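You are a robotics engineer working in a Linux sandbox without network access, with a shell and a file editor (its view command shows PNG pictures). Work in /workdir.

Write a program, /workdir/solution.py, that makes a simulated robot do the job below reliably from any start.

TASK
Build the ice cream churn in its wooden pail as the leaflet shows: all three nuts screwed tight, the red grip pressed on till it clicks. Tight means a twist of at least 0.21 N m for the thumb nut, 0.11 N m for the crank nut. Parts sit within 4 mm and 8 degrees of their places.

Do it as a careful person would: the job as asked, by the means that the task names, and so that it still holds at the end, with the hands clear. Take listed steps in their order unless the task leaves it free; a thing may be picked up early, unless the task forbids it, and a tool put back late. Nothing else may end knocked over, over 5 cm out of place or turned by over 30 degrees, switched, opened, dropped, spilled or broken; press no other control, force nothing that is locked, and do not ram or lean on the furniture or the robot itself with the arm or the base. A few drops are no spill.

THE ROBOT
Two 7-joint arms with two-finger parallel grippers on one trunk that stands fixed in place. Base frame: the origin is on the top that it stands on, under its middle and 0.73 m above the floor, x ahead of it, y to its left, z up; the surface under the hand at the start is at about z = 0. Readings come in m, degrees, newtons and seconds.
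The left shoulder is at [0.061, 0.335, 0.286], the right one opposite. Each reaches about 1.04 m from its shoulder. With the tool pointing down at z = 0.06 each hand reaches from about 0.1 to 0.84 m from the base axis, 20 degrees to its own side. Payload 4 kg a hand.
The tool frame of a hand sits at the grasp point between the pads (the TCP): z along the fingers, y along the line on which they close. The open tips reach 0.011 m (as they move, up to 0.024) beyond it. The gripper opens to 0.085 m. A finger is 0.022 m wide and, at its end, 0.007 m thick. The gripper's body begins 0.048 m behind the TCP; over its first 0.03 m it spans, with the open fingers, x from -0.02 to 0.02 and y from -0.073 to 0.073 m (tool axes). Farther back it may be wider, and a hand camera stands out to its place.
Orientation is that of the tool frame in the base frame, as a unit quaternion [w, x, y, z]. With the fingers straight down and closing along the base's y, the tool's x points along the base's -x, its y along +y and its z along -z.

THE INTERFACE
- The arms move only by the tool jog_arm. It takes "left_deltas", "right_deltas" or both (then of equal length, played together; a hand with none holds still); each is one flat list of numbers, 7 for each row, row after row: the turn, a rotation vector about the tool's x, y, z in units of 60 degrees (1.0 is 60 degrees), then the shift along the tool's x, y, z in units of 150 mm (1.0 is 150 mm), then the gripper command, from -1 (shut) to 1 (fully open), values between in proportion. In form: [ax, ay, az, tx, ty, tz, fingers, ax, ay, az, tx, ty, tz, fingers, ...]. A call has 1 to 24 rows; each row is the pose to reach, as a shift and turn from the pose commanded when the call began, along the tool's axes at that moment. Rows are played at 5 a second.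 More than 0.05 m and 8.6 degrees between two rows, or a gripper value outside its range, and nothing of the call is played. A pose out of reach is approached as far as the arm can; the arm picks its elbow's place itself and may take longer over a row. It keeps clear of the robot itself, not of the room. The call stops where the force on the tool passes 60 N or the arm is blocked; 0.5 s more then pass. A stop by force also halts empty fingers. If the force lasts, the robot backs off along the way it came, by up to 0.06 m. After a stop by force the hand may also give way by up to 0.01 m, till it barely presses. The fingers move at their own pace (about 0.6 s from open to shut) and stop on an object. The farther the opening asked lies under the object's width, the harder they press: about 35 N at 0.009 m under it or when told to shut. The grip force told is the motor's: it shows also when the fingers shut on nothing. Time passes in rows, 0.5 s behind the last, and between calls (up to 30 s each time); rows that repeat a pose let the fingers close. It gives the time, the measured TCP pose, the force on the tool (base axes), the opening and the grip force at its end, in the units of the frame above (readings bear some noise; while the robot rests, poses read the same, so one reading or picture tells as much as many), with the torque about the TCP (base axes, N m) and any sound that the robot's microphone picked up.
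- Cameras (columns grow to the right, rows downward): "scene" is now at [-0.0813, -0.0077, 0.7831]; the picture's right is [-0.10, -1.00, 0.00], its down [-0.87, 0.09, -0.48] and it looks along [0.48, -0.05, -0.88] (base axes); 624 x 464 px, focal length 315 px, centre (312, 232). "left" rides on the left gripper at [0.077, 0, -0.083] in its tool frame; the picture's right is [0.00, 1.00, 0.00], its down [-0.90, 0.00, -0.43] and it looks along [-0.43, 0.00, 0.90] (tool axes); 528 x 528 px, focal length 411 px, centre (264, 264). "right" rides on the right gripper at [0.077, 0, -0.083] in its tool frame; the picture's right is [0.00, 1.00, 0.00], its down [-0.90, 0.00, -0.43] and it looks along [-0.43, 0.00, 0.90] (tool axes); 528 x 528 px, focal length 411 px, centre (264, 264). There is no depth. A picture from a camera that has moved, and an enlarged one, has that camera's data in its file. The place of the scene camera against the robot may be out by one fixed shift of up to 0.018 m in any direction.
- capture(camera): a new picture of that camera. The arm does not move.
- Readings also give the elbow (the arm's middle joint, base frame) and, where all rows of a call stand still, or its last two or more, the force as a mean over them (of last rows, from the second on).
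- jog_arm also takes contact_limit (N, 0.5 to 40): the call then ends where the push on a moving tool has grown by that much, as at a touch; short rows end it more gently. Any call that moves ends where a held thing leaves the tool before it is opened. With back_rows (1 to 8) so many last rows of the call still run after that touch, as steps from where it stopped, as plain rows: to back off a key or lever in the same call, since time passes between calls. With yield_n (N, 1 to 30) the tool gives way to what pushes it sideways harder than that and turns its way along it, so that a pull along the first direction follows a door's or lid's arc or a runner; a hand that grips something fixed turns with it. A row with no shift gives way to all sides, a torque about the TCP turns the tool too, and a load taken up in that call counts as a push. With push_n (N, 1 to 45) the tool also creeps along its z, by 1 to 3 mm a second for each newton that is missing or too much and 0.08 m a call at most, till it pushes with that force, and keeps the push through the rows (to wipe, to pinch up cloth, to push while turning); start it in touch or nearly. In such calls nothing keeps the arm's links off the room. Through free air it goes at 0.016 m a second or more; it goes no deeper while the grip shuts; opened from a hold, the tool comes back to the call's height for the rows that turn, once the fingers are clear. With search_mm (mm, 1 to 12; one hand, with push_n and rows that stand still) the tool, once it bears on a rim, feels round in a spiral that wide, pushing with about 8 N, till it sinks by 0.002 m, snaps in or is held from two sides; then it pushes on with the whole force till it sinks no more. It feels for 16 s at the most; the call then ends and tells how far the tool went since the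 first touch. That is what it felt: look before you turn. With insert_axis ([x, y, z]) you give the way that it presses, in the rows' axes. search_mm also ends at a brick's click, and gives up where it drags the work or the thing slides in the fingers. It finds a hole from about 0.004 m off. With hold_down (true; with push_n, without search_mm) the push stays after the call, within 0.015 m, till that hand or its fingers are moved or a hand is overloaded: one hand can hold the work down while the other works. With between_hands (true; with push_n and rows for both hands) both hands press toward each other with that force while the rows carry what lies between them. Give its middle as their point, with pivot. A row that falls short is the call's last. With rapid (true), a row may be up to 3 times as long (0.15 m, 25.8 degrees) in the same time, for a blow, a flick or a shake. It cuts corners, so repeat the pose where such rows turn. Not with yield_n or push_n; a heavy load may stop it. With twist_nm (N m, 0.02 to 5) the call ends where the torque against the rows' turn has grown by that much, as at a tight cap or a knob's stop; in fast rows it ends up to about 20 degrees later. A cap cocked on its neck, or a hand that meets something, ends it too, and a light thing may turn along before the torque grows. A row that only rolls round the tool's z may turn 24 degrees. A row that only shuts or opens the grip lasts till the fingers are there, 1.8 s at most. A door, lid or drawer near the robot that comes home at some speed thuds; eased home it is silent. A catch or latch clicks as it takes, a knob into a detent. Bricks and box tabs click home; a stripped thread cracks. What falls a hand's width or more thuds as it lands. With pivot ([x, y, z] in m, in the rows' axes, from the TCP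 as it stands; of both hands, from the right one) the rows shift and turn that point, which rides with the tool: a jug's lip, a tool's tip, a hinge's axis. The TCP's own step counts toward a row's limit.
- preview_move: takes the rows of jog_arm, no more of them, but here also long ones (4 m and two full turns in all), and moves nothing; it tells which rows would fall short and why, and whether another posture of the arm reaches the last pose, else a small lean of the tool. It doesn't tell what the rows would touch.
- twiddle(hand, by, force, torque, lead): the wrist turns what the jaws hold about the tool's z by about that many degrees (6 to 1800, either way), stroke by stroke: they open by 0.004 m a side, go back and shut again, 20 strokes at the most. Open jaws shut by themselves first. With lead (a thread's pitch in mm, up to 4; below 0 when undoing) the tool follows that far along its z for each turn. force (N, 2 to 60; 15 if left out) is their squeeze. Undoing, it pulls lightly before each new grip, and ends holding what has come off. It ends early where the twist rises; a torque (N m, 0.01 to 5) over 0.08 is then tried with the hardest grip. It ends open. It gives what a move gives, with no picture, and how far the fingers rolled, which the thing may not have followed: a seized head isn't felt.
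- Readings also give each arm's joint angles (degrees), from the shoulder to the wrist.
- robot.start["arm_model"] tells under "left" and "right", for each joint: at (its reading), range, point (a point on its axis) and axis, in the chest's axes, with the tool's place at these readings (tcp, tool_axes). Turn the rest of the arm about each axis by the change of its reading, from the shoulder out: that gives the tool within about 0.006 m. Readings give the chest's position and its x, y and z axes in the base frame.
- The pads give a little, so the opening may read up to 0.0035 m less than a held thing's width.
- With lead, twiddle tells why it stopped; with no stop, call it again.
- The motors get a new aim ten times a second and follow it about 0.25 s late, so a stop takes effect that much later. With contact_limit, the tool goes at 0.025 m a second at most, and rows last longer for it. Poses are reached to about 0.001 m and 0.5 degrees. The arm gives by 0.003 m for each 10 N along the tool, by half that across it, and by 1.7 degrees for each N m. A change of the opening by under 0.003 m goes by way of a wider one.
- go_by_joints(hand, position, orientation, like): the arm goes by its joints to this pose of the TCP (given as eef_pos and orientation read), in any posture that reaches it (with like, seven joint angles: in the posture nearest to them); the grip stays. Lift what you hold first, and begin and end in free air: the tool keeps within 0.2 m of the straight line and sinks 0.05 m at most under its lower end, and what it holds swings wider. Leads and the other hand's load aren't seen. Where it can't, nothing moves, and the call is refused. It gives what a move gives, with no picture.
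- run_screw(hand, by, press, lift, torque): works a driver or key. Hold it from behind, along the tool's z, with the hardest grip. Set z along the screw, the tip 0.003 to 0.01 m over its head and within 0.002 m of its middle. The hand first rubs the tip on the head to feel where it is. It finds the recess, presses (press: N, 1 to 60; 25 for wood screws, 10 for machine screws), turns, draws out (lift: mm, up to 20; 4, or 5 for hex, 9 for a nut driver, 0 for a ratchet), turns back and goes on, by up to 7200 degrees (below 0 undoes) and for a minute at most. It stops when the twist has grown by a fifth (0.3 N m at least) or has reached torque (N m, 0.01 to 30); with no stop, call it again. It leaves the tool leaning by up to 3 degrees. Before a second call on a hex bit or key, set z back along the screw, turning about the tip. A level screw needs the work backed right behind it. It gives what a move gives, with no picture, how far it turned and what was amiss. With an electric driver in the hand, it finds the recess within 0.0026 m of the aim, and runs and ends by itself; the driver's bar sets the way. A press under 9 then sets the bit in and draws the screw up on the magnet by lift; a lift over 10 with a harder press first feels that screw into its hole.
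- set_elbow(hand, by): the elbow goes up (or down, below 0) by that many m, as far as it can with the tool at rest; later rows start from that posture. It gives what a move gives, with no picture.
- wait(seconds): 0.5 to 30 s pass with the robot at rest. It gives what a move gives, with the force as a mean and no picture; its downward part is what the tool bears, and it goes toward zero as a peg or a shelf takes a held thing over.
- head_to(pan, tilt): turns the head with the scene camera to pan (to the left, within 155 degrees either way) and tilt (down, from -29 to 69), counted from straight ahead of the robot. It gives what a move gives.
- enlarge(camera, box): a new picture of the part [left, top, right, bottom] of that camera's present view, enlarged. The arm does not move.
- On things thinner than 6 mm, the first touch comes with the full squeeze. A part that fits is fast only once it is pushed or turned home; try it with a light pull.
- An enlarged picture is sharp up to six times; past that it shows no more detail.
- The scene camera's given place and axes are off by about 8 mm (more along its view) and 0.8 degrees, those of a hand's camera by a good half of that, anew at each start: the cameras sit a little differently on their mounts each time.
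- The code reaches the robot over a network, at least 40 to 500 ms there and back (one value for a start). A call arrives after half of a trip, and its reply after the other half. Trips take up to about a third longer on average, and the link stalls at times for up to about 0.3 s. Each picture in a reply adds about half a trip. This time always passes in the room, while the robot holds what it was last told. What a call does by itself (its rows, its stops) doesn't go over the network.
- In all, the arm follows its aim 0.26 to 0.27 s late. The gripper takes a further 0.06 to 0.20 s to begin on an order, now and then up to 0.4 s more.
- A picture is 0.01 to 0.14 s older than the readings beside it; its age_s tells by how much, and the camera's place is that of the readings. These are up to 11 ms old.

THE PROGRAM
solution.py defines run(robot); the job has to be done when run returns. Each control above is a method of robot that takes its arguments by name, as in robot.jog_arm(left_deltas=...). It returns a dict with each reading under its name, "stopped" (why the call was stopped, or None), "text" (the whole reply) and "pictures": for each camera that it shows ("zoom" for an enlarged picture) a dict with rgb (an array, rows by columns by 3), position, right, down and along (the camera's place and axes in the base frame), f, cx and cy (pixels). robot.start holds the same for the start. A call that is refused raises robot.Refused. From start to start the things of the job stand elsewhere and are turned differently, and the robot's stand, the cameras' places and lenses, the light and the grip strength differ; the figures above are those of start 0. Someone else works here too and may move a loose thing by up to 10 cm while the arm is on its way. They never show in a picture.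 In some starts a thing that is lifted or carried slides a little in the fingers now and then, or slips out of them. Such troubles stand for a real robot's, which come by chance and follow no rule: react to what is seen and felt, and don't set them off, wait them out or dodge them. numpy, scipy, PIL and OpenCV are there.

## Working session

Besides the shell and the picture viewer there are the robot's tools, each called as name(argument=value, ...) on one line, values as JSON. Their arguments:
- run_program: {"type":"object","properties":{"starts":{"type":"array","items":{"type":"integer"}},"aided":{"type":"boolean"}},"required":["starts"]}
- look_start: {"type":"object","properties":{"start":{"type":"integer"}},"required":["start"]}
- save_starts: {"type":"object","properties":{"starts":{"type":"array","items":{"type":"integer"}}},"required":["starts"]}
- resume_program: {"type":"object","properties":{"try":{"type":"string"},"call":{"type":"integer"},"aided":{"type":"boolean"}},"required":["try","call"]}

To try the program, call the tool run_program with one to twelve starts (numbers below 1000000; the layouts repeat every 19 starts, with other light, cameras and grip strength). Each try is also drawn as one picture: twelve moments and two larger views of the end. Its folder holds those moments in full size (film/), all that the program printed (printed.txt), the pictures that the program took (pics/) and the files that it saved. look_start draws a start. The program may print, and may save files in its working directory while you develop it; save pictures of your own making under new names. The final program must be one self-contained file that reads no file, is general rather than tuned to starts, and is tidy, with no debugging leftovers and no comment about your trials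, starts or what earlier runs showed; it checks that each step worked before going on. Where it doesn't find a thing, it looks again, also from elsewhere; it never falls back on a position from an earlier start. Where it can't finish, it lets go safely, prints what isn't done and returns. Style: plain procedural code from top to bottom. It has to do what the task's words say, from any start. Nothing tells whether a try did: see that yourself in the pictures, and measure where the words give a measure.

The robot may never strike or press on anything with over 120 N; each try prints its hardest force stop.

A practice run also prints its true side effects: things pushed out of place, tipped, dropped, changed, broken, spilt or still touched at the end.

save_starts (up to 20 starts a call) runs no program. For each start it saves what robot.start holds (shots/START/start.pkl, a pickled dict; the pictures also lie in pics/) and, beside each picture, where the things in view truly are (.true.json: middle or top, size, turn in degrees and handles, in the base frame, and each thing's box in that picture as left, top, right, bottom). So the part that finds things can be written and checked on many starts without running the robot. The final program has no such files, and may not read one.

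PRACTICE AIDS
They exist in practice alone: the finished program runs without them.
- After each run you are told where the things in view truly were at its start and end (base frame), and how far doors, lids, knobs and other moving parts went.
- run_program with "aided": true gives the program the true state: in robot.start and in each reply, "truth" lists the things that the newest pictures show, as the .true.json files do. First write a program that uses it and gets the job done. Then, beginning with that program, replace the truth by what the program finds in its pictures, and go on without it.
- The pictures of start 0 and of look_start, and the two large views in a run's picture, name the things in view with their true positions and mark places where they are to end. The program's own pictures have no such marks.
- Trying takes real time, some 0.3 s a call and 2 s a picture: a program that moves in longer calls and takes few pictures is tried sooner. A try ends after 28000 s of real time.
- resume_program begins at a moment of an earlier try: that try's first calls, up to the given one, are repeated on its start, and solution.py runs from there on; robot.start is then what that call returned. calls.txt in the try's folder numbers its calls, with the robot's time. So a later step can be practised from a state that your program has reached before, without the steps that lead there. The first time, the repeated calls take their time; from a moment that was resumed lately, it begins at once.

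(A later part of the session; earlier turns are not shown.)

```bash
cd /workdir && cat src/d_fit.py src/e_robot.py
```

```text
# ---------------------------------------------------------------- fitting a shape to the edges in pictures


def project(view, points):
    """Pixel places and depths of points; a pixel's middle is at a whole number."""
    p = (np.asarray(points, float) - view["pose"][:3, 3]) @ view["pose"][:3, :3]
    depth = np.maximum(p[..., 2], 1e-3)
    return p[..., :2] / depth[..., None] * view["f"] + view["centre"], p[..., 2]


def rays_of(view, pixels):
    p = (np.asarray(pixels, float) - view["centre"]) / view["f"]
    return np.concatenate([p, np.ones(p.shape[:-1] + (1,))], axis=-1) @ view["pose"][:3, :3].T


def on_level(view, pixels, height):
    """Where the rays through the pixels meet a level plane."""
    eye, ray = view["pose"][:3, 3], rays_of(view, pixels)
    return eye + ray * ((height - eye[2]) / np.minimum(ray[..., 2:], -1e-3))


def in_frame(view, pixels, border=2):
    h, w = view["rgb"].shape[:2]
    return (pixels >= border).all(-1) & (pixels[..., 0] < w - 1 - border) & (pixels[..., 1] < h - 1 - border)


def sample(image, pixels):
    flat = np.ascontiguousarray(pixels, np.float32).reshape(-1, 2)
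    padded = np.pad(flat, ((0, 1024 - len(flat) % 1024), (0, 0))).reshape(-1, 1024, 2)
    out = cv2.remap(image, padded, None, cv2.INTER_LINEAR, borderMode=cv2.BORDER_REPLICATE)
    return out.reshape((-1,) + image.shape[2:])[:len(flat)].reshape(pixels.shape[:-1] + image.shape[2:])


def smooth(view, blur):
    """The picture with its dark tones lifted, blurred by about that many pixels."""
    blur = float(min((0.7, 1.2, 2.0, 3.5, 6.0), key=lambda b: abs(np.log(b / blur))))
    if blur not in view["cache"]:
        view["cache"][blur] = cv2.GaussianBlur(np.sqrt(view["rgb"].astype(np.float32) / 255 + 0.02), (0, 0), blur)
    return view["cache"][blur], blur


def unhidden(view, points, blockers):
    """Which points are in the picture and behind neither the fingers nor one of the blockers."""
    pixels, depth = project(view, points)
    keep = in_frame(view, pixels) & (depth > 0.02)
    for solids, T in list(blockers) + view["fingers"]:
        if keep.any():
            back = inverse(T)
            keep[keep] = ~hidden_by(solids, apply(back, points[keep]), apply(back, view["pose"][:3, 3]), 0.0005)
    return keep


def visible_edges(view, solids, T, blockers, spacing):
    """Edge points in the shape's own frame that this view can see, and their directions."""
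    eye = apply(inverse(T), view["pose"][:3, 3])
    points, tangents = edges_of(solids, eye, spacing)
    keep = ~hidden_by(solids, points, eye) & unhidden(view, apply(T, points), blockers)
    return points[keep], tangents[keep]


def edge_normals(view, T, points, tangents):
    pixels, depth = project(view, apply(T, points))
    along = project(view, apply(T, points + 1e-4 * tangents))[0] - pixels
    along /= np.maximum(norm(along), 1e-9)[:, None]
    return pixels, np.c_[-along[:, 1], along[:, 0]], depth / view["f"]


def find_edges(view, pixels, normals, reach):
    """The nearest clear edge across each point, within reach pixels: its offset and its strength."""
    image, blur = smooth(view, max(reach / 6, 0.4 * view["zoom"], 0.7))
    step = max(0.5, reach / 12)
    count = int(np.ceil(reach / step)) + 1
    offsets = np.arange(-count - 1, count + 2) * step
    across = pixels[:, None] + offsets[None, :, None] * normals[:, None]
    along = np.c_[normals[:, 1], -normals[:, 0]][:, None] * 1.5 * blur
    profile = sum(sample(image, across + k * along) for k in (-1, 0, 1)) / 3
    slope = norm(profile[:, 2:] - profile[:, :-2]) / (2 * step) * (blur + 0.5)
    inner, offsets = slope[:, 1:-1], offsets[2:-2]
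    peaks = np.where((inner >= slope[:, :-2]) & (inner > slope[:, 2:]), inner, 0)
    best = np.argmax(np.sqrt(peaks) * np.exp(-(offsets / reach) ** 2), axis=1)
    rows = np.arange(len(pixels))
    a, b, c = slope[rows, best], slope[rows, best + 1], slope[rows, best + 2]
    return offsets[best] + step * np.clip(0.5 * (a - c) / np.minimum(a - 2 * b + c, -1e-9), -1, 1), peaks[rows, best]


CLEAR_EDGE = 0.02
ON_TABLE = (0.02, 0.02, 0, 0, 0, 0.5)


def fit(views, solids, T, free=ON_TABLE, reaches=(0.004, 0.002, 0.001, 0.0005), blockers=(), spacing=0.002):
    """Moves the shape till its edges lie on those in the pictures.

    free gives the expected error of T along and about the shape's own axes (0 where it is known).
    Returns the pose and the share of the visible edge points that an edge in the picture bears out.
    """
    axes = np.flatnonzero(free)
    spread = np.array(free, float)[axes]
    first, moved, support = T, np.zeros(6), 0.0
    for reach in reaches:
        seen = [(view, *visible_edges(view, solids, T, blockers, spacing)) for view in views]
        seen = [entry for entry in seen if len(entry[1]) >= 6]
        if not seen:
            return T, 0.0
        for _ in range(2):
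            J, miss, weight, scale = [], [], [], []
            for view, points, tangents in seen:
                pixels, normals, size = edge_normals(view, T, points, tangents)
                span = max(reach / np.median(size), 1.5)
                offset, strength = find_edges(view, pixels, normals, span)
                slopes = [((project(view, apply(T @ twist(1e-5 * np.eye(6)[k]), points))[0] - pixels) * normals).sum(1)
                          for k in axes]
                J.append(np.array(slopes).T * 1e5 * size[:, None])
                miss.append(offset * size)
                weight.append(np.minimum(strength / CLEAR_EDGE, 1) ** 2)
                scale.append(0.4 * span * size)
            J, miss, weight, scale = np.vstack(J), np.concatenate(miss), np.concatenate(weight), np.concatenate(scale)
            change = np.zeros(len(axes))
            for k in range(8):
                w = weight / scale ** 2 / (1 + ((miss - J @ change) / scale / (3 if k < 2 else 1)) ** 2) ** 2 / 4
                change = np.linalg.solve(J.T @ (J * w[:, None]) + np.diag(spread ** -2.0),
                                         J.T @ (w * miss) - moved[axes] / spread ** 2)
            moved[axes] += change
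            T = first @ twist(moved)
            support = float(np.mean(np.sqrt(weight) * (np.abs(miss - J @ change) < 2 * scale)))
    return T, support


# ---------------------------------------------------------------- the robot

HANDS = ("right", "left")
FULL_GAP = 0.0854
POINTING_DOWN = pose(pitch=180)
CAMERA_MOUNT = pose((0.0771, 0, -0.0836), pitch=-25.5) @ pose(yaw=90)
TRUNK = [drum(0, 0, 104, 0, 90), box(-18, 0, 190, 54, 85, 127)]
POLE = np.array([[-0.244 * (z - 0.09), 0, z, 0.02 if z < 0.72 else 0.11] for z in np.arange(0.1, 0.85, 0.03)])

rig = {}
world = {}


class Trouble(Exception):
    """A step did not work; the caller may look again and repeat it."""


def call(name, **arguments):
    reply = getattr(rig["robot"], name)(**arguments)
    if "left_eef_pos" in reply:
        rig["now"] = reply
    trace(name, arguments, reply)  #DBG
    return reply


def reading(hand, name):
    return np.array(rig["now"][hand + "_" + name], float)


def read_pose(hand):
    w, x, y, z = reading(hand, "orientation")
    T = pose(reading(hand, "eef_pos"))
    T[:3, :3] = Rotation.from_quat([x, y, z, w]).as_matrix()
    return T


def tool(hand):
    """The tool's pose, as the hand's camera last bore it out."""
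    return read_pose(hand) @ rig["trim"][hand]


def gap_of(hand):
    return float(reading(hand, "finger_gap"))


def blend(A, B, share):
    """The pose that share of the way from A to B."""
    spin = Rotation.from_matrix(A[:3, :3].T @ B[:3, :3]).as_rotvec()
    return shifted(A @ twist(np.r_[0, 0, 0, spin * share]), (B - A)[:3, 3] * share)


def aim_of(hand):
    """The pose that the arm is told to hold. Each move ends a little off it, so one reading counts in part."""
    told, seen = rig["aim"][hand], tool(hand)
    if told is None or apart(told, seen) > 0.002 or turn_between(told, seen) > 1:
        return seen
    return blend(told, seen, 0.4)


def jog(hand, targets, gap=None, step=0.045, turn=8.0, rest=0, **options):
    """Moves the tool in straight lines through the poses; gap is the opening asked of the fingers."""
    if gap is not None:
        rig["gap"][hand] = gap
    fingers = float(np.clip(2 * rig["gap"][hand] / FULL_GAP - 1, -1, 1))
    origin = last = aim_of(hand)
    way = []
    for target in targets:
        count = max(1, int(np.ceil(apart(last, target) / step)), int(np.ceil(turn_between(last, target) / turn)))
        way += [blend(last, target, k / count) for k in range(1, count + 1)]
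        last = target
    way += [last] * rest
    while True:
        rows = [inverse(origin) @ T for T in way[:24]]
        flat = [float(v) for T in rows for v in
                (*Rotation.from_matrix(T[:3, :3]).as_rotvec(degrees=True) / 60, *T[:3, 3] / 0.15, fingers)]
        reply = call("jog_arm", **{hand + "_deltas": np.round(flat, 6).tolist()}, **options)
        if len(way) <= 24 or reply["stopped"]:
            break
        origin, way = way[23], way[24:]
    if targets:
        rig["aim"][hand] = None if reply["stopped"] or "push_n" in options else last
    return reply


def set_fingers(hand, gap):
    return jog(hand, [], gap, rest=1)


def learn_arms(start):
    chest = np.array(start["chest position"])
    rig["arm"] = {}
    for hand in HANDS:
        model = start["arm_model"][hand]
        points = np.array(model["point"]) + chest
        shoulder = np.r_[points[0, :2], points[1, 2]]
        rig["arm"][hand] = dict(shoulder=shoulder, sense=np.sign(model["axis"][0][2]), limits=np.array(model["range"]),
                                lengths=norm(np.diff([points[1], points[3], points[5], model["tcp"] + chest], axis=0)))


def about(axis, angle):
    c, s = np.cos(np.radians(angle)), np.sin(np.radians(angle))
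    return np.array([[c, -s, 0], [s, c, 0], [0, 0, 1]] if axis == "z" else [[c, 0, s], [0, 1, 0], [-s, 0, c]])


def zyz_angles(R):
    """The turns about z, y and z that make up R, with the last kept within a quarter turn."""
    last = wrap(np.degrees(np.arctan2(R[2, 1], -R[2, 0])), 180) if np.hypot(R[2, 0], R[2, 1]) > 1e-6 else 0.0
    R = R @ about("z", -last)
    return np.degrees(np.arctan2(-R[0, 1], R[1, 1])), np.degrees(np.arctan2(-R[2, 0], R[2, 2])), last


def forward(hand, q):
    """The tool's pose and the places of shoulder, elbow and wrist at these joint angles."""
    arm = rig["arm"][hand]
    k = arm["sense"]
    R, joints = about("z", k * q[0]), [arm["shoulder"]]
    for length, bend, roll in zip(arm["lengths"], q[1::2], q[2::2]):
        R = R @ about("y", bend) @ about("z", -k * roll)
        joints.append(joints[-1] + length * R[:, 2])
    T = np.eye(4)
    T[:3, :3], T[:3, 3] = R @ about("z", 180), joints[3]
    return T, np.array(joints[:3])


def joints_for(hand, T, swivel=0.0):
    """Joint angles that reach T with the elbow up, swung out by swivel; None if there are none."""
    arm = rig["arm"][hand]
    upper, fore, wrist_to_tcp = arm["lengths"]
    line = T[:3, 3] - wrist_to_tcp * T[:3, 2] - arm["shoulder"]
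    span = norm(line)
    if not upper - fore < span < upper + fore:
        return None
    bend = np.degrees(np.arccos((span ** 2 - upper ** 2 - fore ** 2) / (2 * upper * fore)))
    lift = np.degrees(np.arccos((span ** 2 + upper ** 2 - fore ** 2) / (2 * upper * span)))
    R = (about("z", bearing(line)) @ about("y", np.degrees(np.arccos(line[2] / span))) @ about("z", swivel)
         @ about("y", -lift))
    a1, a2, a3 = zyz_angles(R)
    a7, a6, a5 = zyz_angles(((R @ about("y", bend)).T @ T[:3, :3] @ about("z", 180)).T)
    k = arm["sense"]
    return np.array([k * a1, a2, -k * a3, bend, k * a5, -a6, k * a7])


def joint_room(hand, q):
    """How many degrees the tightest joint is from the end of its travel."""
    limits = rig["arm"][hand]["limits"] + np.array([[0, 0]] * 3 + [[10, 0]] + [[0, 0]] * 3)
    return float(min((q - limits[:, 0]).min(), (limits[:, 1] - q).min()))


def arm_balls(hand, q):
    """Balls (x, y, z, radius) that cover the upper arm, the forearm and the wrist."""
    T, (shoulder, elbow, wrist) = forward(hand, q)
    links = ((shoulder, elbow, 9, 0.06), (elbow, wrist, 8, 0.052), (wrist, T[:3, 3] - 0.24 * T[:3, 2], 2, 0.045))
    return np.vstack([np.c_[np.linspace(a, b, n), np.full(n, r)] for a, b, n, r in links])


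def column_of(hand):
    x, y, z = rig["arm"][hand]["shoulder"] * 1000
    return [drum(x, y, 98, 0, z), drum(x, y, 140, z - 55, z + 50)]


def other(hand):
    return HANDS[1 - HANDS.index(hand)]


# ---------------------------------------------------------------- pictures


def camera_pose(picture):
    u, _, vt = np.linalg.svd(np.c_[picture["right"], picture["down"], picture["along"]])
    T = pose(picture["position"])
    T[:3, :3] = u @ vt
    return T


def take(camera, window=None):
    """A new picture, or an enlarged part of one, with its camera's true pose."""
    if window is None:
        picture = call("capture", camera=camera)["pictures"][camera]
    else:
        picture = call("enlarge", camera=camera, box=[int(v) for v in window])["pictures"]["zoom"]
    given = camera_pose(picture)
    view = dict(camera=camera, rgb=np.asarray(picture["rgb"], np.uint8), given=given, pose=given @ rig["mount"][camera],
                f=picture["f"], centre=np.array([picture["cx"], picture["cy"]]) - 0.5, cache={}, fingers=[],
                zoom=picture["f"] / rig["lens"][camera]["f"])
    if camera in HANDS:
        view["tool"] = given @ inverse(CAMERA_MOUNT)
        view["fingers"] = [(hand_solids(gap_of(camera))[:9], view["tool"])]
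        rig["trim"][camera] = inverse(read_pose(camera)) @ view["tool"]
    keep_view(view)  #DBG
    return view


def eye_of(hand, T):
    """The view, without a picture, that the hand's camera has with the tool at T."""
    return dict(rig["lens"][hand], pose=T @ CAMERA_MOUNT @ rig["mount"][hand], fingers=[])


def take_close(hand, points):
    """A picture of the hand's camera, enlarged as far as it keeps these points in."""
    eye = eye_of(hand, tool(hand))
    pixels = project(eye, points)[0]
    full = eye["rgb"].shape[0]
    low, high = np.clip(pixels.min(0) - 6, 0, full), np.clip(pixels.max(0) + 6, 0, full)
    size = int(max((high - low).max(), full / 4))
    if size > 0.85 * full:
        return take(hand)
    corner = np.clip((low + high - size) // 2, 0, full - size)
    return take(hand, [*corner, *(corner + size)])


def connect(robot):
    start = robot.start
    rig.clear()
    rig.update(robot=robot, now=start, gap={}, aim=dict.fromkeys(HANDS), trim={}, mount={}, lens={}, held={})
    for camera, picture in start["pictures"].items():
        rig["lens"][camera] = dict(f=picture["f"], centre=np.array([picture["cx"], picture["cy"]]) - 0.5,
                                   rgb=np.asarray(picture["rgb"]))
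        rig["mount"][camera] = np.eye(4)
    for hand in HANDS:
        rig["gap"][hand], rig["trim"][hand], rig["held"][hand] = FULL_GAP, np.eye(4), None
    learn_arms(start)
```

```bash
cd /workdir && cat src/f_move.py src/y_debug.py dev/xl.py
```

```text
# ---------------------------------------------------------------- keeping clear of things


def skin_of(solids, spacing=0.004):
    """Points along all edges of the solids, with further rings up the round ones."""
    whole = [dict(s, show="tbsh" if s.get("bore") else "tbs") for s in solids if s["z1"] > s["z0"]]
    rings = [dict(s, z1=z, show="t") for s in whole if s["kind"] == "drum" for z in np.arange(s["z0"], s["z1"], 0.012)[1:]]
    return edges_of(whole + rings, np.array([9.0, 0, 0]), spacing)[0]


def new_thing(kind, T, state="loose"):
    solids = SHAPES[kind]
    skin = skin_of(solids, 0.004 if state != "fixed" else 0.03)
    middle = (skin.min(0) + skin.max(0)) / 2
    return dict(kind=kind, T=T, state=state, solids=solids, skin=skin, middle=middle, size=norm(skin - middle).max())


def things(kind=None, state=None):
    return [t for t in world["things"] if kind in (None, t["kind"]) and state in (None, t["state"])]


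def middle_of(thing):
    return apply(thing["T"], thing["middle"])


def standing(*but):
    """All things that no hand carries, but for those named."""
    return [t for t in world["things"] if t["state"] != "held" and not any(t is b for b in but)]


def hand_shape(gap):
    key = round(gap, 3)
    if key not in rig.setdefault("shapes", {}):
        solids = hand_solids(key)
        rig["shapes"][key] = solids, np.vstack([skin_of(solids[:4], 0.005), skin_of(solids[4:], 0.014)])
    return rig["shapes"][key]


def room_of(solids, skin, T, others, limit):
    """How far a shape at T stays from the other things and from clutter, up to limit."""
    points = apply(T, skin)
    low, high = points.min(0) - limit, points.max(0) + limit
    room, near = limit, [world["clutter"]]
    for thing in others:
        middle = middle_of(thing)
        if norm(np.clip(middle, low, high) - middle) < thing["size"]:
            close = points[norm(points - middle) < thing["size"] + limit]
            if len(close):
                room = min(room, distance_to(thing["solids"], apply(inverse(thing["T"]), close)).min())
                near.append(apply(thing["T"], thing["skin"]))
    near = np.vstack(near)
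    near = near[((near > low) & (near < high)).all(1)]
    return min(room, distance_to(solids, apply(inverse(T), near)).min()) if len(near) else room


def hand_room(T, gap, others, limit=0.02):
    solids, skin = hand_shape(gap)
    return min(room_of(solids, skin, T, others, limit), apply(T, skin)[:, 2].min() + 0.004)


def arm_room(hand, q, gap):
    """How far the arm and its hand stay from the rest of the robot, and the arm from all things."""
    balls, T = arm_balls(hand, q), forward(hand, q)[0]
    skin = apply(T, hand_shape(gap)[1][::3])
    whole = np.vstack([balls, np.c_[skin, np.zeros(len(skin))]])
    q_other = reading(other(hand), "joint angles")
    far_hand = apply(forward(other(hand), q_other)[0], [(0, 0, -0.03), (0.02, 0, -0.09), (0.02, 0, -0.16)])
    rest = np.vstack([POLE, arm_balls(other(hand), q_other), np.c_[far_hand, (0.06, 0.085, 0.07)]])
    rooms = [(norm(whole[:, None, :3] - rest[:, :3]) - whole[:, 3:] - rest[:, 3]).min(),
             (distance_to(TRUNK + column_of(other(hand)), whole[:, :3]) - whole[:, 3]).min(),
             distance_to(column_of(hand), skin).min(),
             (norm(skin[:, None] - balls[:7, :3]) - balls[:7, 3]).min()]
    rooms += [(distance_to(t["solids"], apply(inverse(t["T"]), balls[2:, :3])) - balls[2:, 3]).min()
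              for t in standing() if t["size"] > 0.06]
    return min(rooms)


def posture_for(hand, poses, gap):
    """The easiest swivel of the elbow with which the arm takes all these poses, and its cost; or None."""
    for swivel in (0, -25, 25, -50, 50):
        qs = [joints_for(hand, T, swivel) for T in poses]
        if any(q is None for q in qs):
            return None
        slack = min(joint_room(hand, q) for q in qs)
        if slack > 3 and np.ptp(qs, axis=0).max() < 120:
            room = min(arm_room(hand, q, gap) for q in qs)
            if room > 0.008:
                return swivel, abs(swivel) / 25 + max(0, 15 - slack) / 6 + max(0, 0.04 - room) * 40
    return None


# ---------------------------------------------------------------- going from place to place

FOLDED = (0.28, 0.48)
PARKING = {"right": (-110, -80, -50), "left": (20, 0, -20, -40, -60)}


def sweep_is_clear(hand, a, b):
    """Whether arm, hand and load stay clear while the joints run evenly from a to b."""
    held, others = rig["held"][hand], standing()
    gap = max(gap_of(hand), rig["gap"][hand])
    steps = np.linspace(a, b, 2 + int(np.abs(b - a)[:6].max() / 3 + abs(b - a)[6] / 20))
    least = None
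    for q in steps:
        T = forward(hand, q)[0]
        rooms = [arm_room(hand, q, gap) + 0.012, hand_room(T, gap, others)]
        if held:
            at = T @ held["in_hand"]
            load = apply(at, held["skin"][::3])
            rooms += [room_of(held["solids"], held["skin"], at, others, 0.02), load[:, 2].min(),
                      distance_to(TRUNK + column_of("left") + column_of("right"), load).min()]
        least = np.minimum(rooms, 0.017) - 0.002 if least is None else least
        if (np.array(rooms) < least).any():
            return False
    return True


def folded_pose(hand, direction, radius=FOLDED[0], height=FOLDED[1], roll=0.0):
    x, y, _ = rig["arm"][hand]["shoulder"]
    T = pose((x, y, height), direction) @ pose((radius, 0, 0))
    return T @ pose(yaw=180 + roll) @ POINTING_DOWN


def route_to(hand, T, swivel):
    """Joint angles to pass through on a clear way to T: direct, over the top, or drawn in."""
    here, goal = reading(hand, "joint angles"), joints_for(hand, T, swivel)
    if goal is None:
        return None
    start, shoulder = tool(hand), rig["arm"][hand]["shoulder"]
    routes = [[]]
    for more in (0.0, 0.06, 0.14):
        top = max(start[2, 3], T[2, 3]) + more
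        a, b = joints_for(hand, raised(start, top - start[2, 3])), joints_for(hand, raised(T, top - T[2, 3]), swivel)
        routes += [[a], [b], [a, b]]
    for height in (0.4, FOLDED[1]):
        a, b = (joints_for(hand, folded_pose(hand, bearing(P[:3, 3] - shoulder), height=height)) for P in (start, T))
        a[6], b[6] = here[6], goal[6]
        routes += [[(a + b) / 2], [a, b]]
    for route in routes:
        if all(q is not None and joint_room(hand, q) > 1 for q in route):
            stops = [here] + route + [goal]
            if all(sweep_is_clear(hand, a, b) for a, b in zip(stops, stops[1:])):
                return stops
    return None


def go_by_joints(hand, T, q):
    x, y, z, w = Rotation.from_matrix(T[:3, :3]).as_quat()
    rig["aim"][hand] = T
    try:
        return call("go_by_joints", hand=hand, position=T[:3, 3].tolist(), orientation=[w, x, y, z], like=q.tolist())
    except rig["robot"].Refused as refusal:
        raise Trouble(f"the {hand} arm cannot go there: {refusal}")


def travel(hand, T, swivel=0):
    """Takes the hand through free air to T and leaves the arm in its usual posture."""
    stops = route_to(hand, T, swivel)
    if stops is None:
        raise Trouble(f"no clear way for the {hand} hand")
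    for a, b in zip(stops, stops[1:]):
        legs = np.linspace(a, b, 2 + int(np.abs(b - a)[:6].max() / 75))
        for a, b in zip(legs, legs[1:]):
            way = [forward(hand, q)[0] for q in np.linspace(a, b, 400)]
            marks = [tool(hand)]
            for P in way[5:-1]:
                if apart(P, marks[-1]) > 0.04 or turn_between(P, marks[-1]) > 7.3:
                    marks.append(P)
            if np.abs(a - b)[[2, 4]].max() < 30:
                reply = jog(hand, marks[1:] + way[-1:])
            say("leg", hand, a.round(), b.round(), reading(hand, "joint angles").round())  #DBG
            if np.abs(reading(hand, "joint angles") - b).max() > 20 or apart(tool(hand), way[-1]) > 0.004:
                reply = go_by_joints(hand, way[-1], b)
            if reply["stopped"]:
                raise Trouble(f"the {hand} arm was stopped on its way: {reply['stopped']}")


import pickle, time  #DBG
TEST = {}  #DBG
np.set_printoptions(precision=4, suppress=True, linewidth=200)  #DBG
def say(*a): print(f"[{rig.get('n', 0)} {rig['now']['time']:.0f}s]", *a, flush=True)  #DBG
def trace(name, arguments, reply):  #DBG
    rig['n'] = rig.get('n', 0) + 1  #DBG
    extra = [l for l in reply['text'].split('\n') if not l.startswith(('left_', 'right_', 'chest', 'head pan', 'time:', 'taken', 'left joints', 'right joints', 'stops so far')) and 'cx and cy' not in l]  #DBG
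    if extra or reply['stopped']: say('   <', name, {k: v for k, v in arguments.items() if 'deltas' not in k and k not in ('like', 'orientation', 'position')}, ' | '.join(extra)[:400])  #DBG
def keep_view(view):  #DBG
    view['n'] = rig['n']  #DBG
    with open(f"v{rig['n']:04d}.pkl", 'wb') as f: pickle.dump(dict(view, cache={}, rgb=cv2.imencode('.jpg', view['rgb'], [1, 97])[1] if TEST.get('jpg', 1) else view['rgb'], now={k: v for k, v in rig['now'].items() if k != 'pictures'}), f)  #DBG
import json
CAL=twist(np.r_[np.array([8.1153,1.129,7.3086])*1e-3,np.radians([0.3554,0.3714,0.2787])])
H='right'
P12=dict(pail=(0.33,-0.2,-90),can=(0.33,0.006,0),dasher=(0.458,-0.011,-92),lid=(0.246,-0.515,0),bridge=(0.339,-0.35,0),bush=(0.564,0.08,0),
  nut1=(0.2452,0.0325,0),nut2=(0.3264,0.1881,0),cnut=(0.416,-0.511,0),grip=(0.508,-0.367,0),holder=(0.478,0.099,-15),crank=(0.3706,-0.460,95),
  packs=[(0.362,0.1,156),(0.451,-0.139,-91),(0.198,-0.22,-143),(0.515,-0.188,-83),(0.457,-0.263,99),(0.52,-0.276,-90)])
def at(p): return pose((p[0],p[1],0),p[2])
def setup12(robot):
    now=robot.start
    class R: start=pickle.load(open('/workdir/shots/12/start.pkl','rb'))
    connect(R); rig['robot']=robot; rig['mount']['right']=CAL
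    if 'left_eef_pos' in now: rig['now']=now
    else: call('wait',seconds=0.5)
    world.update(things=[],clutter=np.zeros((0,3)))
    for h in HANDS:
        if reading(h,'gripper_force')>3: rig['gap'][h]=max(0,gap_of(h)-0.012)
        else: rig['gap'][h]=gap_of(h)
def aim(p,yaw,pitch=0): return pose(p,yaw,pitch)@POINTING_DOWN
def look_pose(p,yaw,pitch,dist):
    T=aim((0,0,0),yaw,pitch); C=T@CAMERA_MOUNT
    return shifted(T,np.array(p)-C[:3,3]-dist*C[:3,2])
def fly(T,h=H,z=0.30):
    T0=tool(h); z=max(z,T[2,3])
    if T0[2,3]<z-0.01: jog(h,[raised(T0,z-T0[2,3])])
    travel(h,raised(T,z-T[2,3]))
    if z>T[2,3]: jog(h,[T])
def st(msg,h=H):
    T=tool(h); say(msg,'p',(T[:3,3]*1e3).round(1),'yaw',round(yaw_of(T),1),'gap',round(gap_of(h)*1e3,1),'gf',reading(h,'gripper_force'),'F',rig['now'].get(h+'_mean force',reading(h,'wrist_force')),'M',reading(h,'moment'))
def show(T): return f"{(T[:3,3]*1e3).round(2)} ypr {Rotation.from_matrix(T[:3,:3]).as_euler('ZYX',degrees=True).round(2)}"
def bounds(kind,T): return apply(T,skin_of(SHAPES[kind],0.02))
def near_yaw(yaw,p,period,h=H):
    out=bearing(np.array(p[:2])-rig['arm'][h]['shoulder'][:2])+180
    return out+wrap(yaw-out,period)
def refine(kind,T,h=H,free=ON_TABLE,blockers=(),reaches=(0.003,0.002,0.001,0.0005)):
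    if kind in ('can','lid','thumb nut','bush','crank nut','grip'): free=free[:5]+(0,)
    v=take_close(h,bounds(kind,T)); T2,s=fit([v],SHAPES[kind],T,free,reaches,blockers)
    say('fit',kind,show(T2),'d',show(inverse(T)@T2),round(s,2),'view',v['n']); return T2
PAILT=pose((0.32954,-0.19955,0),-89.96)
P12.update(cnut=(0.4166,-0.5102,0),grip=(0.5075,-0.3642,0),nut2=(0.3265,0.1874,0))
def grasp(x,y,tip,width,yaw=0,pitch=0): return aim((x/1e3,y/1e3,tip/1e3),yaw,pitch)@pose((0,0,-reach_of_tips(width/1e3)))
def best(Ts,h=H):
    return min(Ts,key=lambda T:999 if joints_for(h,T) is None else abs(joints_for(h,T)[6]))
IN_HAND=(0.002,0.002,0.002,0.02,0.02,0.02)
def pick(kind,T,G,width,opening=24,h=H,lift=0.24,look=0.09,squeeze=0.012,free=ON_TABLE):
    rig['gap'][h]=min(FULL_GAP,(width+opening)/1e3)
    room=min(hand_room(raised(T@G,z),rig['gap'][h],[new_thing('pail',PAILT)]) for z in np.arange(0,0.2,0.02)); say('room',room); assert room>0.003
    fly(raised(T@G,look),h); set_fingers(h,rig['gap'][h])
    T=refine(kind,T,h,free)
    settle(h,raised(T@G,0.025)); jog(h,[T@G],contact_limit=6); st('at grasp',h)
    set_fingers(h,max(0,width/1e3-squeeze)); st('closed',h)
    held=inverse(tool(h))@T
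    jog(h,[raised(tool(h),0.02)],step=0.01); jog(h,[raised(tool(h),max(lift-T[2,3]-0.02,0.01))],rest=2); st('lifted',h)
    v=take_close(h,bounds(kind,tool(h)@held)); T2,s=fit([v],SHAPES[kind],v['tool']@held,IN_HAND,(0.002,0.001,0.0005))
    say('in hand',show(inverse(v['tool']@held)@T2),round(s,2),'view',v['n'])
    return held
def put(kind,goal,held,clear,over=0.003,h=H,limit=6,slow=0.03,z=0.36):
    T=goal@inverse(held)
    fly(raised(T,clear),h,z); v=take(h); say('view',v['n'])
    settle(h,raised(T,clear)); st('above',h)
    if slow<clear: jog(h,[raised(T,slow)],step=0.01,contact_limit=limit)
    r=jog(h,[raised(T,-over)],step=0.002,contact_limit=limit); st('down',h); say('part at',show(inverse(goal)@tool(h)@held))
def let_go(h=H,by=0.008,up=0.08):
    set_fingers(h,gap_of(h)+by); st('open',h); jog(h,[raised(tool(h),0.02)],step=0.01,contact_limit=8); jog(h,[raised(tool(h),up)]); v=take(h); say('view',v['n'])

def settle(h,T):
    jog(h,[T])
def goal_of(goals,held): return min(goals,key=lambda g:999 if joints_for(H,g@inverse(held)) is None else abs(joints_for(H,g@inverse(held))[6]))
def crank_now(C):
    T=C@pose((0,0,0.1727)); v=take(H); best=(0,None)
    for a in range(0,360,6):
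        P,tn=visible_edges(v,SHAPES['crank'],T@pose(yaw=a),(),0.003)
        if len(P)<40: continue
        px,n,size=edge_normals(v,T@pose(yaw=a),P,tn); c=sample(v['rgb'],project(v,apply(T@pose(yaw=a),[(0.062,0,z) for z in np.linspace(.015,.044,8)]+[(x,0,0.009) for x in np.linspace(.02,.05,8)]))[0]).astype(float)
        off,stg=find_edges(v,px,n,3); sc=np.mean(np.minimum(stg/CLEAR_EDGE,2))
        if sc>best[0]: best=(sc,a)
    return round(yaw_of(T@pose(yaw=best[1]))),v['n']
def roll(h,by,turn=20,**o):
    T=aim_of(h); n=int(np.ceil(abs(by)/turn))
    return jog(h,[T@pose(yaw=by*k/n) for k in range(1,n+1)],turn=24,**o)
```

run_program(starts=[10,11,12,13,14,15,16,17,18])

```text
start 10: the program ran to its end; ended at 24 s after 11 calls; force stops 0; side effects: none; picture: runs/024_start10/film.png
truly, at the start (base frame, m): churn pail middle [0.272, -0.058, 0.089], turned -88.0 degrees; freezer pack middle [0.461, 0.235, 0.048], turned -12.0 degrees; freezer pack middle [0.421, 0.033, 0.048], turned -108.0 degrees; freezer pack middle [0.394, -0.049, 0.048], turned -87.0 degrees; freezer pack middle [0.47, 0.026, 0.048], turned -90.0 degrees; freezer pack middle [0.46, -0.237, 0.048], turned -96.0 degrees; freezer pack middle [0.397, -0.313, 0.048], turned -8.0 degrees; scraper slat middle [0.369, 0.289, 0.054], turned 21.0 degrees; scraper slat middle [0.383, 0.251, 0.054], turned 21.0 degrees; churn can middle [0.209, 0.16, 0.054], turned -90.0 degrees; churn dasher middle [0.358, 0.145, 0.093], turned 130.0 degrees; can lid middle [0.29, -0.337, 0.014], turned -77.0 degrees; churn bridge middle [0.289, -0.211, 0.008], turned 1.0 degrees; bearing bush middle [0.123, -0.056, 0.01], turned 128.0 degrees; churn crank middle [0.165, -0.289,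 0.023], turned -33.0 degrees; thumb nut middle [0.3, 0.306, 0.009], turned 87.0 degrees
truly, at the end (base frame, m): churn pail middle [0.272, -0.058, 0.089], turned -88.0 degrees; freezer pack middle [0.461, 0.235, 0.048], turned -12.0 degrees; freezer pack middle [0.421, 0.033, 0.048], turned -108.0 degrees; freezer pack middle [0.394, -0.049, 0.048], turned -87.0 degrees; freezer pack middle [0.47, 0.026, 0.048], turned -90.0 degrees; freezer pack middle [0.46, -0.237, 0.048], turned -96.0 degrees; freezer pack middle [0.397, -0.313, 0.048], turned -8.0 degrees; scraper slat middle [0.369, 0.289, 0.054], turned 21.0 degrees; scraper slat middle [0.383, 0.251, 0.054], turned 21.0 degrees; churn can middle [0.209, 0.16, 0.054], turned -90.0 degrees; churn dasher middle [0.358, 0.145, 0.093], turned 130.0 degrees; can lid middle [0.29, -0.337, 0.014], turned -77.0 degrees; churn bridge middle [0.289, -0.211, 0.008], turned 1.0 degrees; bearing bush middle [0.123, -0.056, 0.01], turned 128.0 degrees; churn crank middle [0.165, -0.289, 0.023], turned -33.0 degrees; thumb nut middle [0.3, 0.306, 0.009], turned 87.0 degrees

start 11: the program ran to its end; ended at 22 s after 12 calls; force stops 0; side effects: none; picture: runs/024_start11/film.png
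truly, at the start (base frame, m): churn pail middle [0.591, -0.399, 0.089], turned -46.0 degrees; freezer pack middle [0.657, -0.574, 0.048], turned -103.0 degrees; freezer pack middle [0.759, -0.352, 0.048], turned -109.0 degrees; freezer pack middle [0.448, -0.547, 0.048], turned 141.0 degrees; freezer pack middle [0.509, -0.046, 0.048], turned 42.0 degrees; freezer pack middle [0.717, -0.279, 0.048], turned -55.0 degrees; freezer pack middle [0.835, -0.422, 0.048], turned 84.0 degrees; scraper slat middle [0.459, -0.091, 0.054], turned 47.0 degrees; scraper slat middle [0.488, -0.118, 0.054], turned 47.0 degrees; churn can middle [0.467, -0.253, 0.054], turned -145.0 degrees; churn dasher middle [0.555, -0.176, 0.093], turned -43.0 degrees; can lid middle [0.716, -0.653, 0.014], turned -140.0 degrees; churn bridge middle [0.593, -0.742, 0.008], turned 105.0 degrees; bearing bush middle [0.431, -0.461, 0.01], turned -92.0 degrees; churn crank middle [0.848, -0.549, 0.023], turned 140.0 degrees; thumb nut middle [0.403, -0.023, 0.009], turned -20.0 degrees
truly, at the end (base frame, m): churn pail middle [0.591, -0.399, 0.089], turned -46.0 degrees; freezer pack middle [0.657, -0.574, 0.048], turned -103.0 degrees; freezer pack middle [0.759, -0.352, 0.048], turned -109.0 degrees; freezer pack middle [0.448, -0.547, 0.048], turned 141.0 degrees; freezer pack middle [0.509, -0.046, 0.048], turned 42.0 degrees; freezer pack middle [0.717, -0.279, 0.048], turned -55.0 degrees; freezer pack middle [0.835, -0.422, 0.048], turned 84.0 degrees; scraper slat middle [0.459, -0.091, 0.054], turned 47.0 degrees; scraper slat middle [0.488, -0.118, 0.054], turned 47.0 degrees; churn can middle [0.467, -0.253, 0.054], turned -145.0 degrees; churn dasher middle [0.555, -0.176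, 0.093], turned -43.0 degrees; can lid middle [0.716, -0.653, 0.014], turned -140.0 degrees; churn bridge middle [0.593, -0.742, 0.008], turned 105.0 degrees; bearing bush middle [0.431, -0.461, 0.01], turned -92.0 degrees; churn crank middle [0.848, -0.549, 0.023], turned 140.0 degrees; thumb nut middle [0.403, -0.023, 0.009], turned -20.0 degrees

start 12: the program ran to its end; ended at 30 s after 14 calls; force stops 0; side effects: none; picture: runs/024_start12/film.png
truly, at the start (base frame, m): churn pail middle [0.33, -0.2, 0.089], turned -90.0 degrees; freezer pack middle [0.362, 0.1, 0.048], turned 156.0 degrees; freezer pack middle [0.451, -0.139, 0.048], turned -91.0 degrees; freezer pack middle [0.198, -0.22, 0.048], turned -143.0 degrees; freezer pack middle [0.515, -0.188, 0.048], turned -83.0 degrees; freezer pack middle [0.457, -0.263, 0.048], turned 99.0 degrees; freezer pack middle [0.52, -0.276, 0.048], turned -90.0 degrees; scraper slat middle [0.483, 0.118, 0.054], turned -15.0 degrees; scraper slat middle [0.473, 0.08, 0.054], turned -15.0 degrees; churn can middle [0.33, 0.006, 0.054], turned 94.0 degrees; churn dasher middle [0.458, -0.011, 0.093], turned -92.0 degrees; can lid middle [0.246, -0.515, 0.014], turned -95.0 degrees; churn bridge middle [0.339, -0.35, 0.008], turned 0.0 degrees; bearing bush middle [0.564, 0.08, 0.01], turned 38.0 degrees; churn crank middle [0.368, -0.43, 0.023], turned 95.0 degrees; thumb nut middle [0.245, 0.032, 0.009], turned 97.0 degrees
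truly, at the end (base frame, m): churn pail middle [0.33, -0.2, 0.089], turned -90.0 degrees; freezer pack middle [0.362, 0.1, 0.048], turned 156.0 degrees; freezer pack middle [0.451, -0.139, 0.048], turned -91.0 degrees; freezer pack middle [0.198, -0.22, 0.048], turned -143.0 degrees; freezer pack middle [0.515, -0.188, 0.048], turned -83.0 degrees; freezer pack middle [0.457, -0.263, 0.048], turned 99.0 degrees; freezer pack middle [0.52, -0.276, 0.048], turned -90.0 degrees; scraper slat middle [0.483, 0.118, 0.054], turned -15.0 degrees; scraper slat middle [0.473, 0.08, 0.054], turned -15.0 degrees; churn can middle [0.33, 0.006, 0.054], turned 94.0 degrees; churn dasher middle [0.458, -0.011, 0.093], turned -92.0 degrees; can lid middle [0.246, -0.515, 0.014], turned -95.0 degrees; churn bridge middle [0.339, -0.35, 0.008], turned 0.0 degrees; bearing bush middle [0.564, 0.08, 0.01], turned 38.0 degrees; churn crank middle [0.368, -0.43, 0.023], turned 95.0 degrees; thumb nut middle [0.245, 0.032, 0.009], turned 97.0 degrees

start 13: the program ran to its end; ended at 19 s after 11 calls; force stops 0; side effects: none; picture: runs/024_start13/film.png
truly, at the start (base frame, m): churn pail middle [0.587, -0.403, 0.089], turned -45.0 degrees; freezer pack middle [0.472, -0.007, 0.048], turned 144.0 degrees; freezer pack middle [0.434, -0.516, 0.048], turned 95.0 degrees; freezer pack middle [0.741, -0.371, 0.048], turned -1.0 degrees; freezer pack middle [0.535, -0.065, 0.048], turned -6.0 degrees; freezer pack middle [0.911, -0.477, 0.048], turned 133.0 degrees; freezer pack middle [0.771, -0.46, 0.048], turned -168.0 degrees; scraper slat middle [0.424, -0.091, 0.054], turned 52.0 degrees; scraper slat middle [0.456, -0.115, 0.054], turned 52.0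 degrees; churn can middle [0.427, -0.282, 0.054], turned -15.0 degrees; churn dasher middle [0.552, -0.182, 0.093], turned -44.0 degrees; can lid middle [0.713, -0.669, 0.014], turned -32.0 degrees; churn bridge middle [0.595, -0.762, 0.008], turned 154.0 degrees; bearing bush middle [0.343, -0.163, 0.01], turned -176.0 degrees; churn crank middle [0.47, -0.571, 0.023], turned -149.0 degrees; thumb nut middle [0.347, -0.415, 0.009], turned -143.0 degrees
truly, at the end (base frame, m): churn pail middle [0.587, -0.403, 0.089], turned -45.0 degrees; freezer pack middle [0.472, -0.007, 0.048], turned 144.0 degrees; freezer pack middle [0.434, -0.516, 0.048], turned 95.0 degrees; freezer pack middle [0.741, -0.371, 0.048], turned -1.0 degrees; freezer pack middle [0.535, -0.065, 0.048], turned -6.0 degrees; freezer pack middle [0.911, -0.477, 0.048], turned 133.0 degrees; freezer pack middle [0.771, -0.46, 0.048], turned -168.0 degrees; scraper slat middle [0.424, -0.091, 0.054], turned 52.0 degrees; scraper slat middle [0.456, -0.115, 0.054], turned 52.0 degrees; churn can middle [0.427, -0.282, 0.054], turned -15.0 degrees; churn dasher middle [0.552, -0.182, 0.093], turned -44.0 degrees; can lid middle [0.713, -0.669, 0.014], turned -32.0 degrees; churn bridge middle [0.595, -0.762, 0.008], turned 154.0 degrees; bearing bush middle [0.343, -0.163, 0.01], turned -176.0 degrees; churn crank middle [0.47, -0.571, 0.023], turned -149.0 degrees; thumb nut middle [0.347, -0.415, 0.009], turned -143.0 degrees

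start 14: the program ran to its end; ended at 31 s after 13 calls; force stops 0; side effects: none; picture: runs/024_start14/film.png
truly, at the start (base frame, m): churn pail middle [0.33, 0.0, 0.089], turned -90.0 degrees; freezer pack middle [0.322, 0.254, 0.048], turned -52.0 degrees; freezer pack middle [0.46, -0.012, 0.048], turned -83.0 degrees; freezer pack middle [0.509, -0.073, 0.048], turned -108.0 degrees; freezer pack middle [0.345, 0.155, 0.048], turned 85.0 degrees; freezer pack middle [0.172, 0.09, 0.048], turned 133.0 degrees; freezer pack middle [0.468, -0.156, 0.048], turned 99.0 degrees; scraper slat middle [0.454, 0.32, 0.054], turned 8.0 degrees; scraper slat middle [0.459, 0.28, 0.054], turned 8.0 degrees; churn can middle [0.202, 0.231, 0.054], turned -97.0 degrees; churn dasher middle [0.464, 0.18, 0.093], turned -98.0 degrees; can lid middle [0.372, -0.302, 0.014], turned -104.0 degrees; churn bridge middle [0.147, -0.139, 0.008], turned -69.0 degrees; bearing bush middle [0.335, 0.386, 0.01], turned 21.0 degrees; churn crank middle [0.502, -0.361, 0.023], turned 91.0 degrees; thumb nut middle [0.273, 0.34, 0.009], turned 79.0 degrees
truly, at the end (base frame, m): churn pail middle [0.33, 0.0, 0.089], turned -90.0 degrees; freezer pack middle [0.322, 0.254, 0.048], turned -52.0 degrees; freezer pack middle [0.46, -0.012, 0.048], turned -83.0 degrees; freezer pack middle [0.509, -0.073, 0.048], turned -108.0 degrees; freezer pack middle [0.345, 0.155, 0.048], turned 85.0 degrees; freezer pack middle [0.172, 0.09, 0.048], turned 133.0 degrees; freezer pack middle [0.468, -0.156, 0.048], turned 99.0 degrees; scraper slat middle [0.454, 0.32, 0.054], turned 8.0 degrees; scraper slat middle [0.459, 0.28, 0.054], turned 8.0 degrees; churn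 can middle [0.202, 0.231, 0.054], turned -97.0 degrees; churn dasher middle [0.464, 0.18, 0.093], turned -98.0 degrees; can lid middle [0.372, -0.302, 0.014], turned -104.0 degrees; churn bridge middle [0.147, -0.139, 0.008], turned -69.0 degrees; bearing bush middle [0.335, 0.386, 0.01], turned 21.0 degrees; churn crank middle [0.502, -0.361, 0.023], turned 91.0 degrees; thumb nut middle [0.273, 0.34, 0.009], turned 79.0 degrees

start 15: the program ran to its end; ended at 21 s after 11 calls; force stops 0; side effects: none; picture: runs/024_start15/film.png
truly, at the start (base frame, m): churn pail middle [0.272, -0.257, 0.089], turned -91.0 degrees; freezer pack middle [0.403, -0.245, 0.048], turned 116.0 degrees; freezer pack middle [0.412, -0.471, 0.048], turned 27.0 degrees; freezer pack middle [0.459, -0.386, 0.048], turned 157.0 degrees; freezer pack middle [0.439, -0.187, 0.048], turned -2.0 degrees; freezer pack middle [0.445, -0.31, 0.048], turned -48.0 degrees; freezer pack middle [0.539, -0.534, 0.048], turned -103.0 degrees; scraper slat middle [0.248, 0.107, 0.054], turned 14.0 degrees; scraper slat middle [0.258, 0.068, 0.054], turned 14.0 degrees; churn can middle [0.081, -0.117, 0.054], turned -7.0 degrees; churn dasher middle [0.403, -0.076, 0.093], turned -83.0 degrees; can lid middle [0.309, -0.598, 0.014], turned -88.0 degrees; churn bridge middle [0.3, -0.41, 0.008], turned 0.0 degrees; bearing bush middle [0.399, 0.024, 0.01], turned 18.0 degrees; thumb nut middle [0.462, 0.111, 0.009], turned 4.0 degrees; thumb nut middle [0.114, 0.099, 0.009], turned -91.0 degrees
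truly, at the end (base frame, m): churn pail middle [0.272, -0.257, 0.089], turned -91.0 degrees; freezer pack middle [0.403, -0.245, 0.048], turned 116.0 degrees; freezer pack middle [0.412, -0.471, 0.048], turned 27.0 degrees; freezer pack middle [0.459, -0.386, 0.048], turned 157.0 degrees; freezer pack middle [0.439, -0.187, 0.048], turned -2.0 degrees; freezer pack middle [0.445, -0.31, 0.048], turned -48.0 degrees; freezer pack middle [0.539, -0.534, 0.048], turned -103.0 degrees; scraper slat middle [0.248, 0.107, 0.054], turned 14.0 degrees; scraper slat middle [0.258, 0.068, 0.054], turned 14.0 degrees; churn can middle [0.081, -0.117, 0.054], turned -7.0 degrees; churn dasher middle [0.403, -0.076, 0.093], turned -83.0 degrees; can lid middle [0.309, -0.598, 0.014], turned -88.0 degrees; churn bridge middle [0.3, -0.41, 0.008], turned 0.0 degrees; bearing bush middle [0.399, 0.024, 0.01], turned 18.0 degrees; churn crank middle [0.119, -0.419, 0.023], turned -19.0 degrees; thumb nut middle [0.462, 0.111, 0.009], turned 4.0 degrees

start 16: the program ran to its end; ended at 21 s after 10 calls; force stops 0; side effects: none; picture: runs/024_start16/film.png
truly, at the start (base frame, m): churn pail middle [0.336, -0.105, 0.089], turned -91.0 degrees; freezer pack middle [0.462, -0.143, 0.048], turned -106.0 degrees; freezer pack middle [0.185, -0.03, 0.048], turned 24.0 degrees; freezer pack middle [0.325, 0.146, 0.048], turned -6.0 degrees; freezer pack middle [0.485, -0.032, 0.048], turned 44.0 degrees; freezer pack middle [0.508, -0.104, 0.048], turned -93.0 degrees; freezer pack middle [0.529, -0.366, 0.048], turned 176.0 degrees; scraper slat middle [0.402, 0.203, 0.054], turned 27.0 degrees; scraper slat middle [0.42, 0.167, 0.054], turned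 27.0 degrees; churn can middle [0.21, 0.103, 0.054], turned -73.0 degrees; churn dasher middle [0.465, 0.075, 0.093], turned -90.0 degrees; can lid middle [0.38, -0.384, 0.014], turned -59.0 degrees; churn bridge middle [0.35, -0.26, 0.008], turned 0.0 degrees; bearing bush middle [0.255, 0.212, 0.01], turned 64.0 degrees; churn crank middle [0.187, -0.42, 0.023], turned -113.0 degrees; thumb nut middle [0.174, 0.219, 0.009], turned 142.0 degrees
truly, at the end (base frame, m): churn pail middle [0.336, -0.105, 0.089], turned -91.0 degrees; freezer pack middle [0.462, -0.143, 0.048], turned -106.0 degrees; freezer pack middle [0.185, -0.03, 0.048], turned 24.0 degrees; freezer pack middle [0.325, 0.146, 0.048], turned -6.0 degrees; freezer pack middle [0.485, -0.032, 0.048], turned 44.0 degrees; freezer pack middle [0.508, -0.104, 0.048], turned -93.0 degrees; freezer pack middle [0.529, -0.366, 0.048], turned 176.0 degrees; scraper slat middle [0.402, 0.203, 0.054], turned 27.0 degrees; scraper slat middle [0.42, 0.167, 0.054], turned 27.0 degrees; churn can middle [0.21, 0.103, 0.054], turned -73.0 degrees; churn dasher middle [0.465, 0.075, 0.093], turned -90.0 degrees; can lid middle [0.38, -0.384, 0.014], turned -59.0 degrees; churn bridge middle [0.35, -0.26, 0.008], turned 0.0 degrees; bearing bush middle [0.255, 0.212, 0.01], turned 64.0 degrees; churn crank middle [0.187, -0.42, 0.023], turned -113.0 degrees; thumb nut middle [0.174, 0.219, 0.009], turned 142.0 degrees

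start 17: the program ran to its end; ended at 23 s after 9 calls; force stops 0; side effects: none; picture: runs/024_start17/film.png
truly, at the start (base frame, m): churn pail middle [0.229, -0.123, 0.089], turned 180.0 degrees; freezer pack middle [0.163, 0.043, 0.048], turned -37.0 degrees; freezer pack middle [0.383, 0.026, 0.048], turned 17.0 degrees; freezer pack middle [0.501, -0.252, 0.048], turned 84.0 degrees; freezer pack middle [0.457, -0.098, 0.048], turned -57.0 degrees; freezer pack middle [0.508, -0.033, 0.048], turned -105.0 degrees; freezer pack middle [0.446, -0.183, 0.048], turned -34.0 degrees; scraper slat middle [0.529, 0.217, 0.054], turned -20.0 degrees; scraper slat middle [0.515, 0.179, 0.054], turned -20.0 degrees; churn can middle [0.325, 0.14, 0.054], turned -88.0 degrees; churn dasher middle [0.473, 0.065, 0.093], turned 3.0 degrees; can lid middle [0.433, -0.399, 0.014], turned -21.0 degrees; churn bridge middle [0.35, -0.26, 0.008], turned 0.0 degrees; bearing bush middle [0.444, 0.227, 0.01], turned 101.0 degrees; churn crank middle [0.282, -0.451, 0.023], turned 13.0 degrees; thumb nut middle [0.105, 0.249, 0.009], turned -77.0 degrees
truly, at the end (base frame, m): churn pail middle [0.229, -0.123, 0.089], turned 180.0 degrees; freezer pack middle [0.163, 0.043, 0.048], turned -37.0 degrees; freezer pack middle [0.383, 0.026, 0.048], turned 17.0 degrees; freezer pack middle [0.501, -0.252, 0.048], turned 84.0 degrees; freezer pack middle [0.457, -0.098, 0.048], turned -57.0 degrees; freezer pack middle [0.508, -0.033, 0.048], turned -105.0 degrees; freezer pack middle [0.446, -0.183, 0.048], turned -34.0 degrees; scraper slat middle [0.529, 0.217, 0.054], turned -20.0 degrees; scraper slat middle [0.515, 0.179, 0.054], turned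 -20.0 degrees; churn can middle [0.325, 0.14, 0.054], turned -88.0 degrees; churn dasher middle [0.473, 0.065, 0.093], turned 3.0 degrees; can lid middle [0.433, -0.399, 0.014], turned -21.0 degrees; churn bridge middle [0.35, -0.26, 0.008], turned 0.0 degrees; bearing bush middle [0.444, 0.227, 0.01], turned 101.0 degrees; churn crank middle [0.282, -0.451, 0.023], turned 13.0 degrees; thumb nut middle [0.204, 0.144, 0.009], turned -113.0 degrees

start 18: the program ran to its end; ended at 19 s after 10 calls; force stops 0; side effects: none; picture: runs/024_start18/film.png
truly, at the start (base frame, m): churn pail middle [0.219, -0.474, 0.089], turned 178.0 degrees; freezer pack middle [0.323, -0.126, 0.048], turned -137.0 degrees; freezer pack middle [0.571, -0.805, 0.048], turned 68.0 degrees; freezer pack middle [0.513, -0.687, 0.048], turned 78.0 degrees; freezer pack middle [0.346, -0.25, 0.048], turned 155.0 degrees; freezer pack middle [0.375, -0.433, 0.048], turned -113.0 degrees; freezer pack middle [0.476, -0.462, 0.048], turned -117.0 degrees; scraper slat middle [0.545, -0.196, 0.054], turned -3.0 degrees; scraper slat middle [0.543, -0.235, 0.054], turned -3.0 degrees; churn can middle [0.188, -0.292, 0.054], turned 8.0 degrees; churn dasher middle [0.465, -0.325, 0.093], turned -90.0 degrees; can lid middle [0.298, -0.767, 0.014], turned -68.0 degrees; churn bridge middle [0.457, -0.655, 0.008], turned -89.0 degrees; bearing bush middle [0.197, -0.138, 0.01], turned -97.0 degrees; churn crank middle [0.105, -0.708, 0.023], turned -81.0 degrees; thumb nut middle [0.323, -0.328, 0.009], turned 161.0 degrees
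truly, at the end (base frame, m): churn pail middle [0.219, -0.474, 0.089], turned 178.0 degrees; freezer pack middle [0.323, -0.126, 0.048], turned -137.0 degrees; freezer pack middle [0.571, -0.805, 0.048], turned 68.0 degrees; freezer pack middle [0.513, -0.687, 0.048], turned 78.0 degrees; freezer pack middle [0.346, -0.25, 0.048], turned 155.0 degrees; freezer pack middle [0.375, -0.433, 0.048], turned -113.0 degrees; freezer pack middle [0.476, -0.462, 0.048], turned -117.0 degrees; scraper slat middle [0.545, -0.196, 0.054], turned -3.0 degrees; scraper slat middle [0.543, -0.235, 0.054], turned -3.0 degrees; churn can middle [0.188, -0.292, 0.054], turned 8.0 degrees; churn dasher middle [0.465, -0.325, 0.093], turned -90.0 degrees; can lid middle [0.298, -0.767, 0.014], turned -68.0 degrees; churn bridge middle [0.457, -0.655, 0.008], turned -89.0 degrees; bearing bush middle [0.197, -0.138, 0.01], turned -97.0 degrees; churn crank middle [0.105, -0.708, 0.023], turned -81.0 degrees; thumb nut middle [0.323, -0.328, 0.009], turned 161.0 degrees
```

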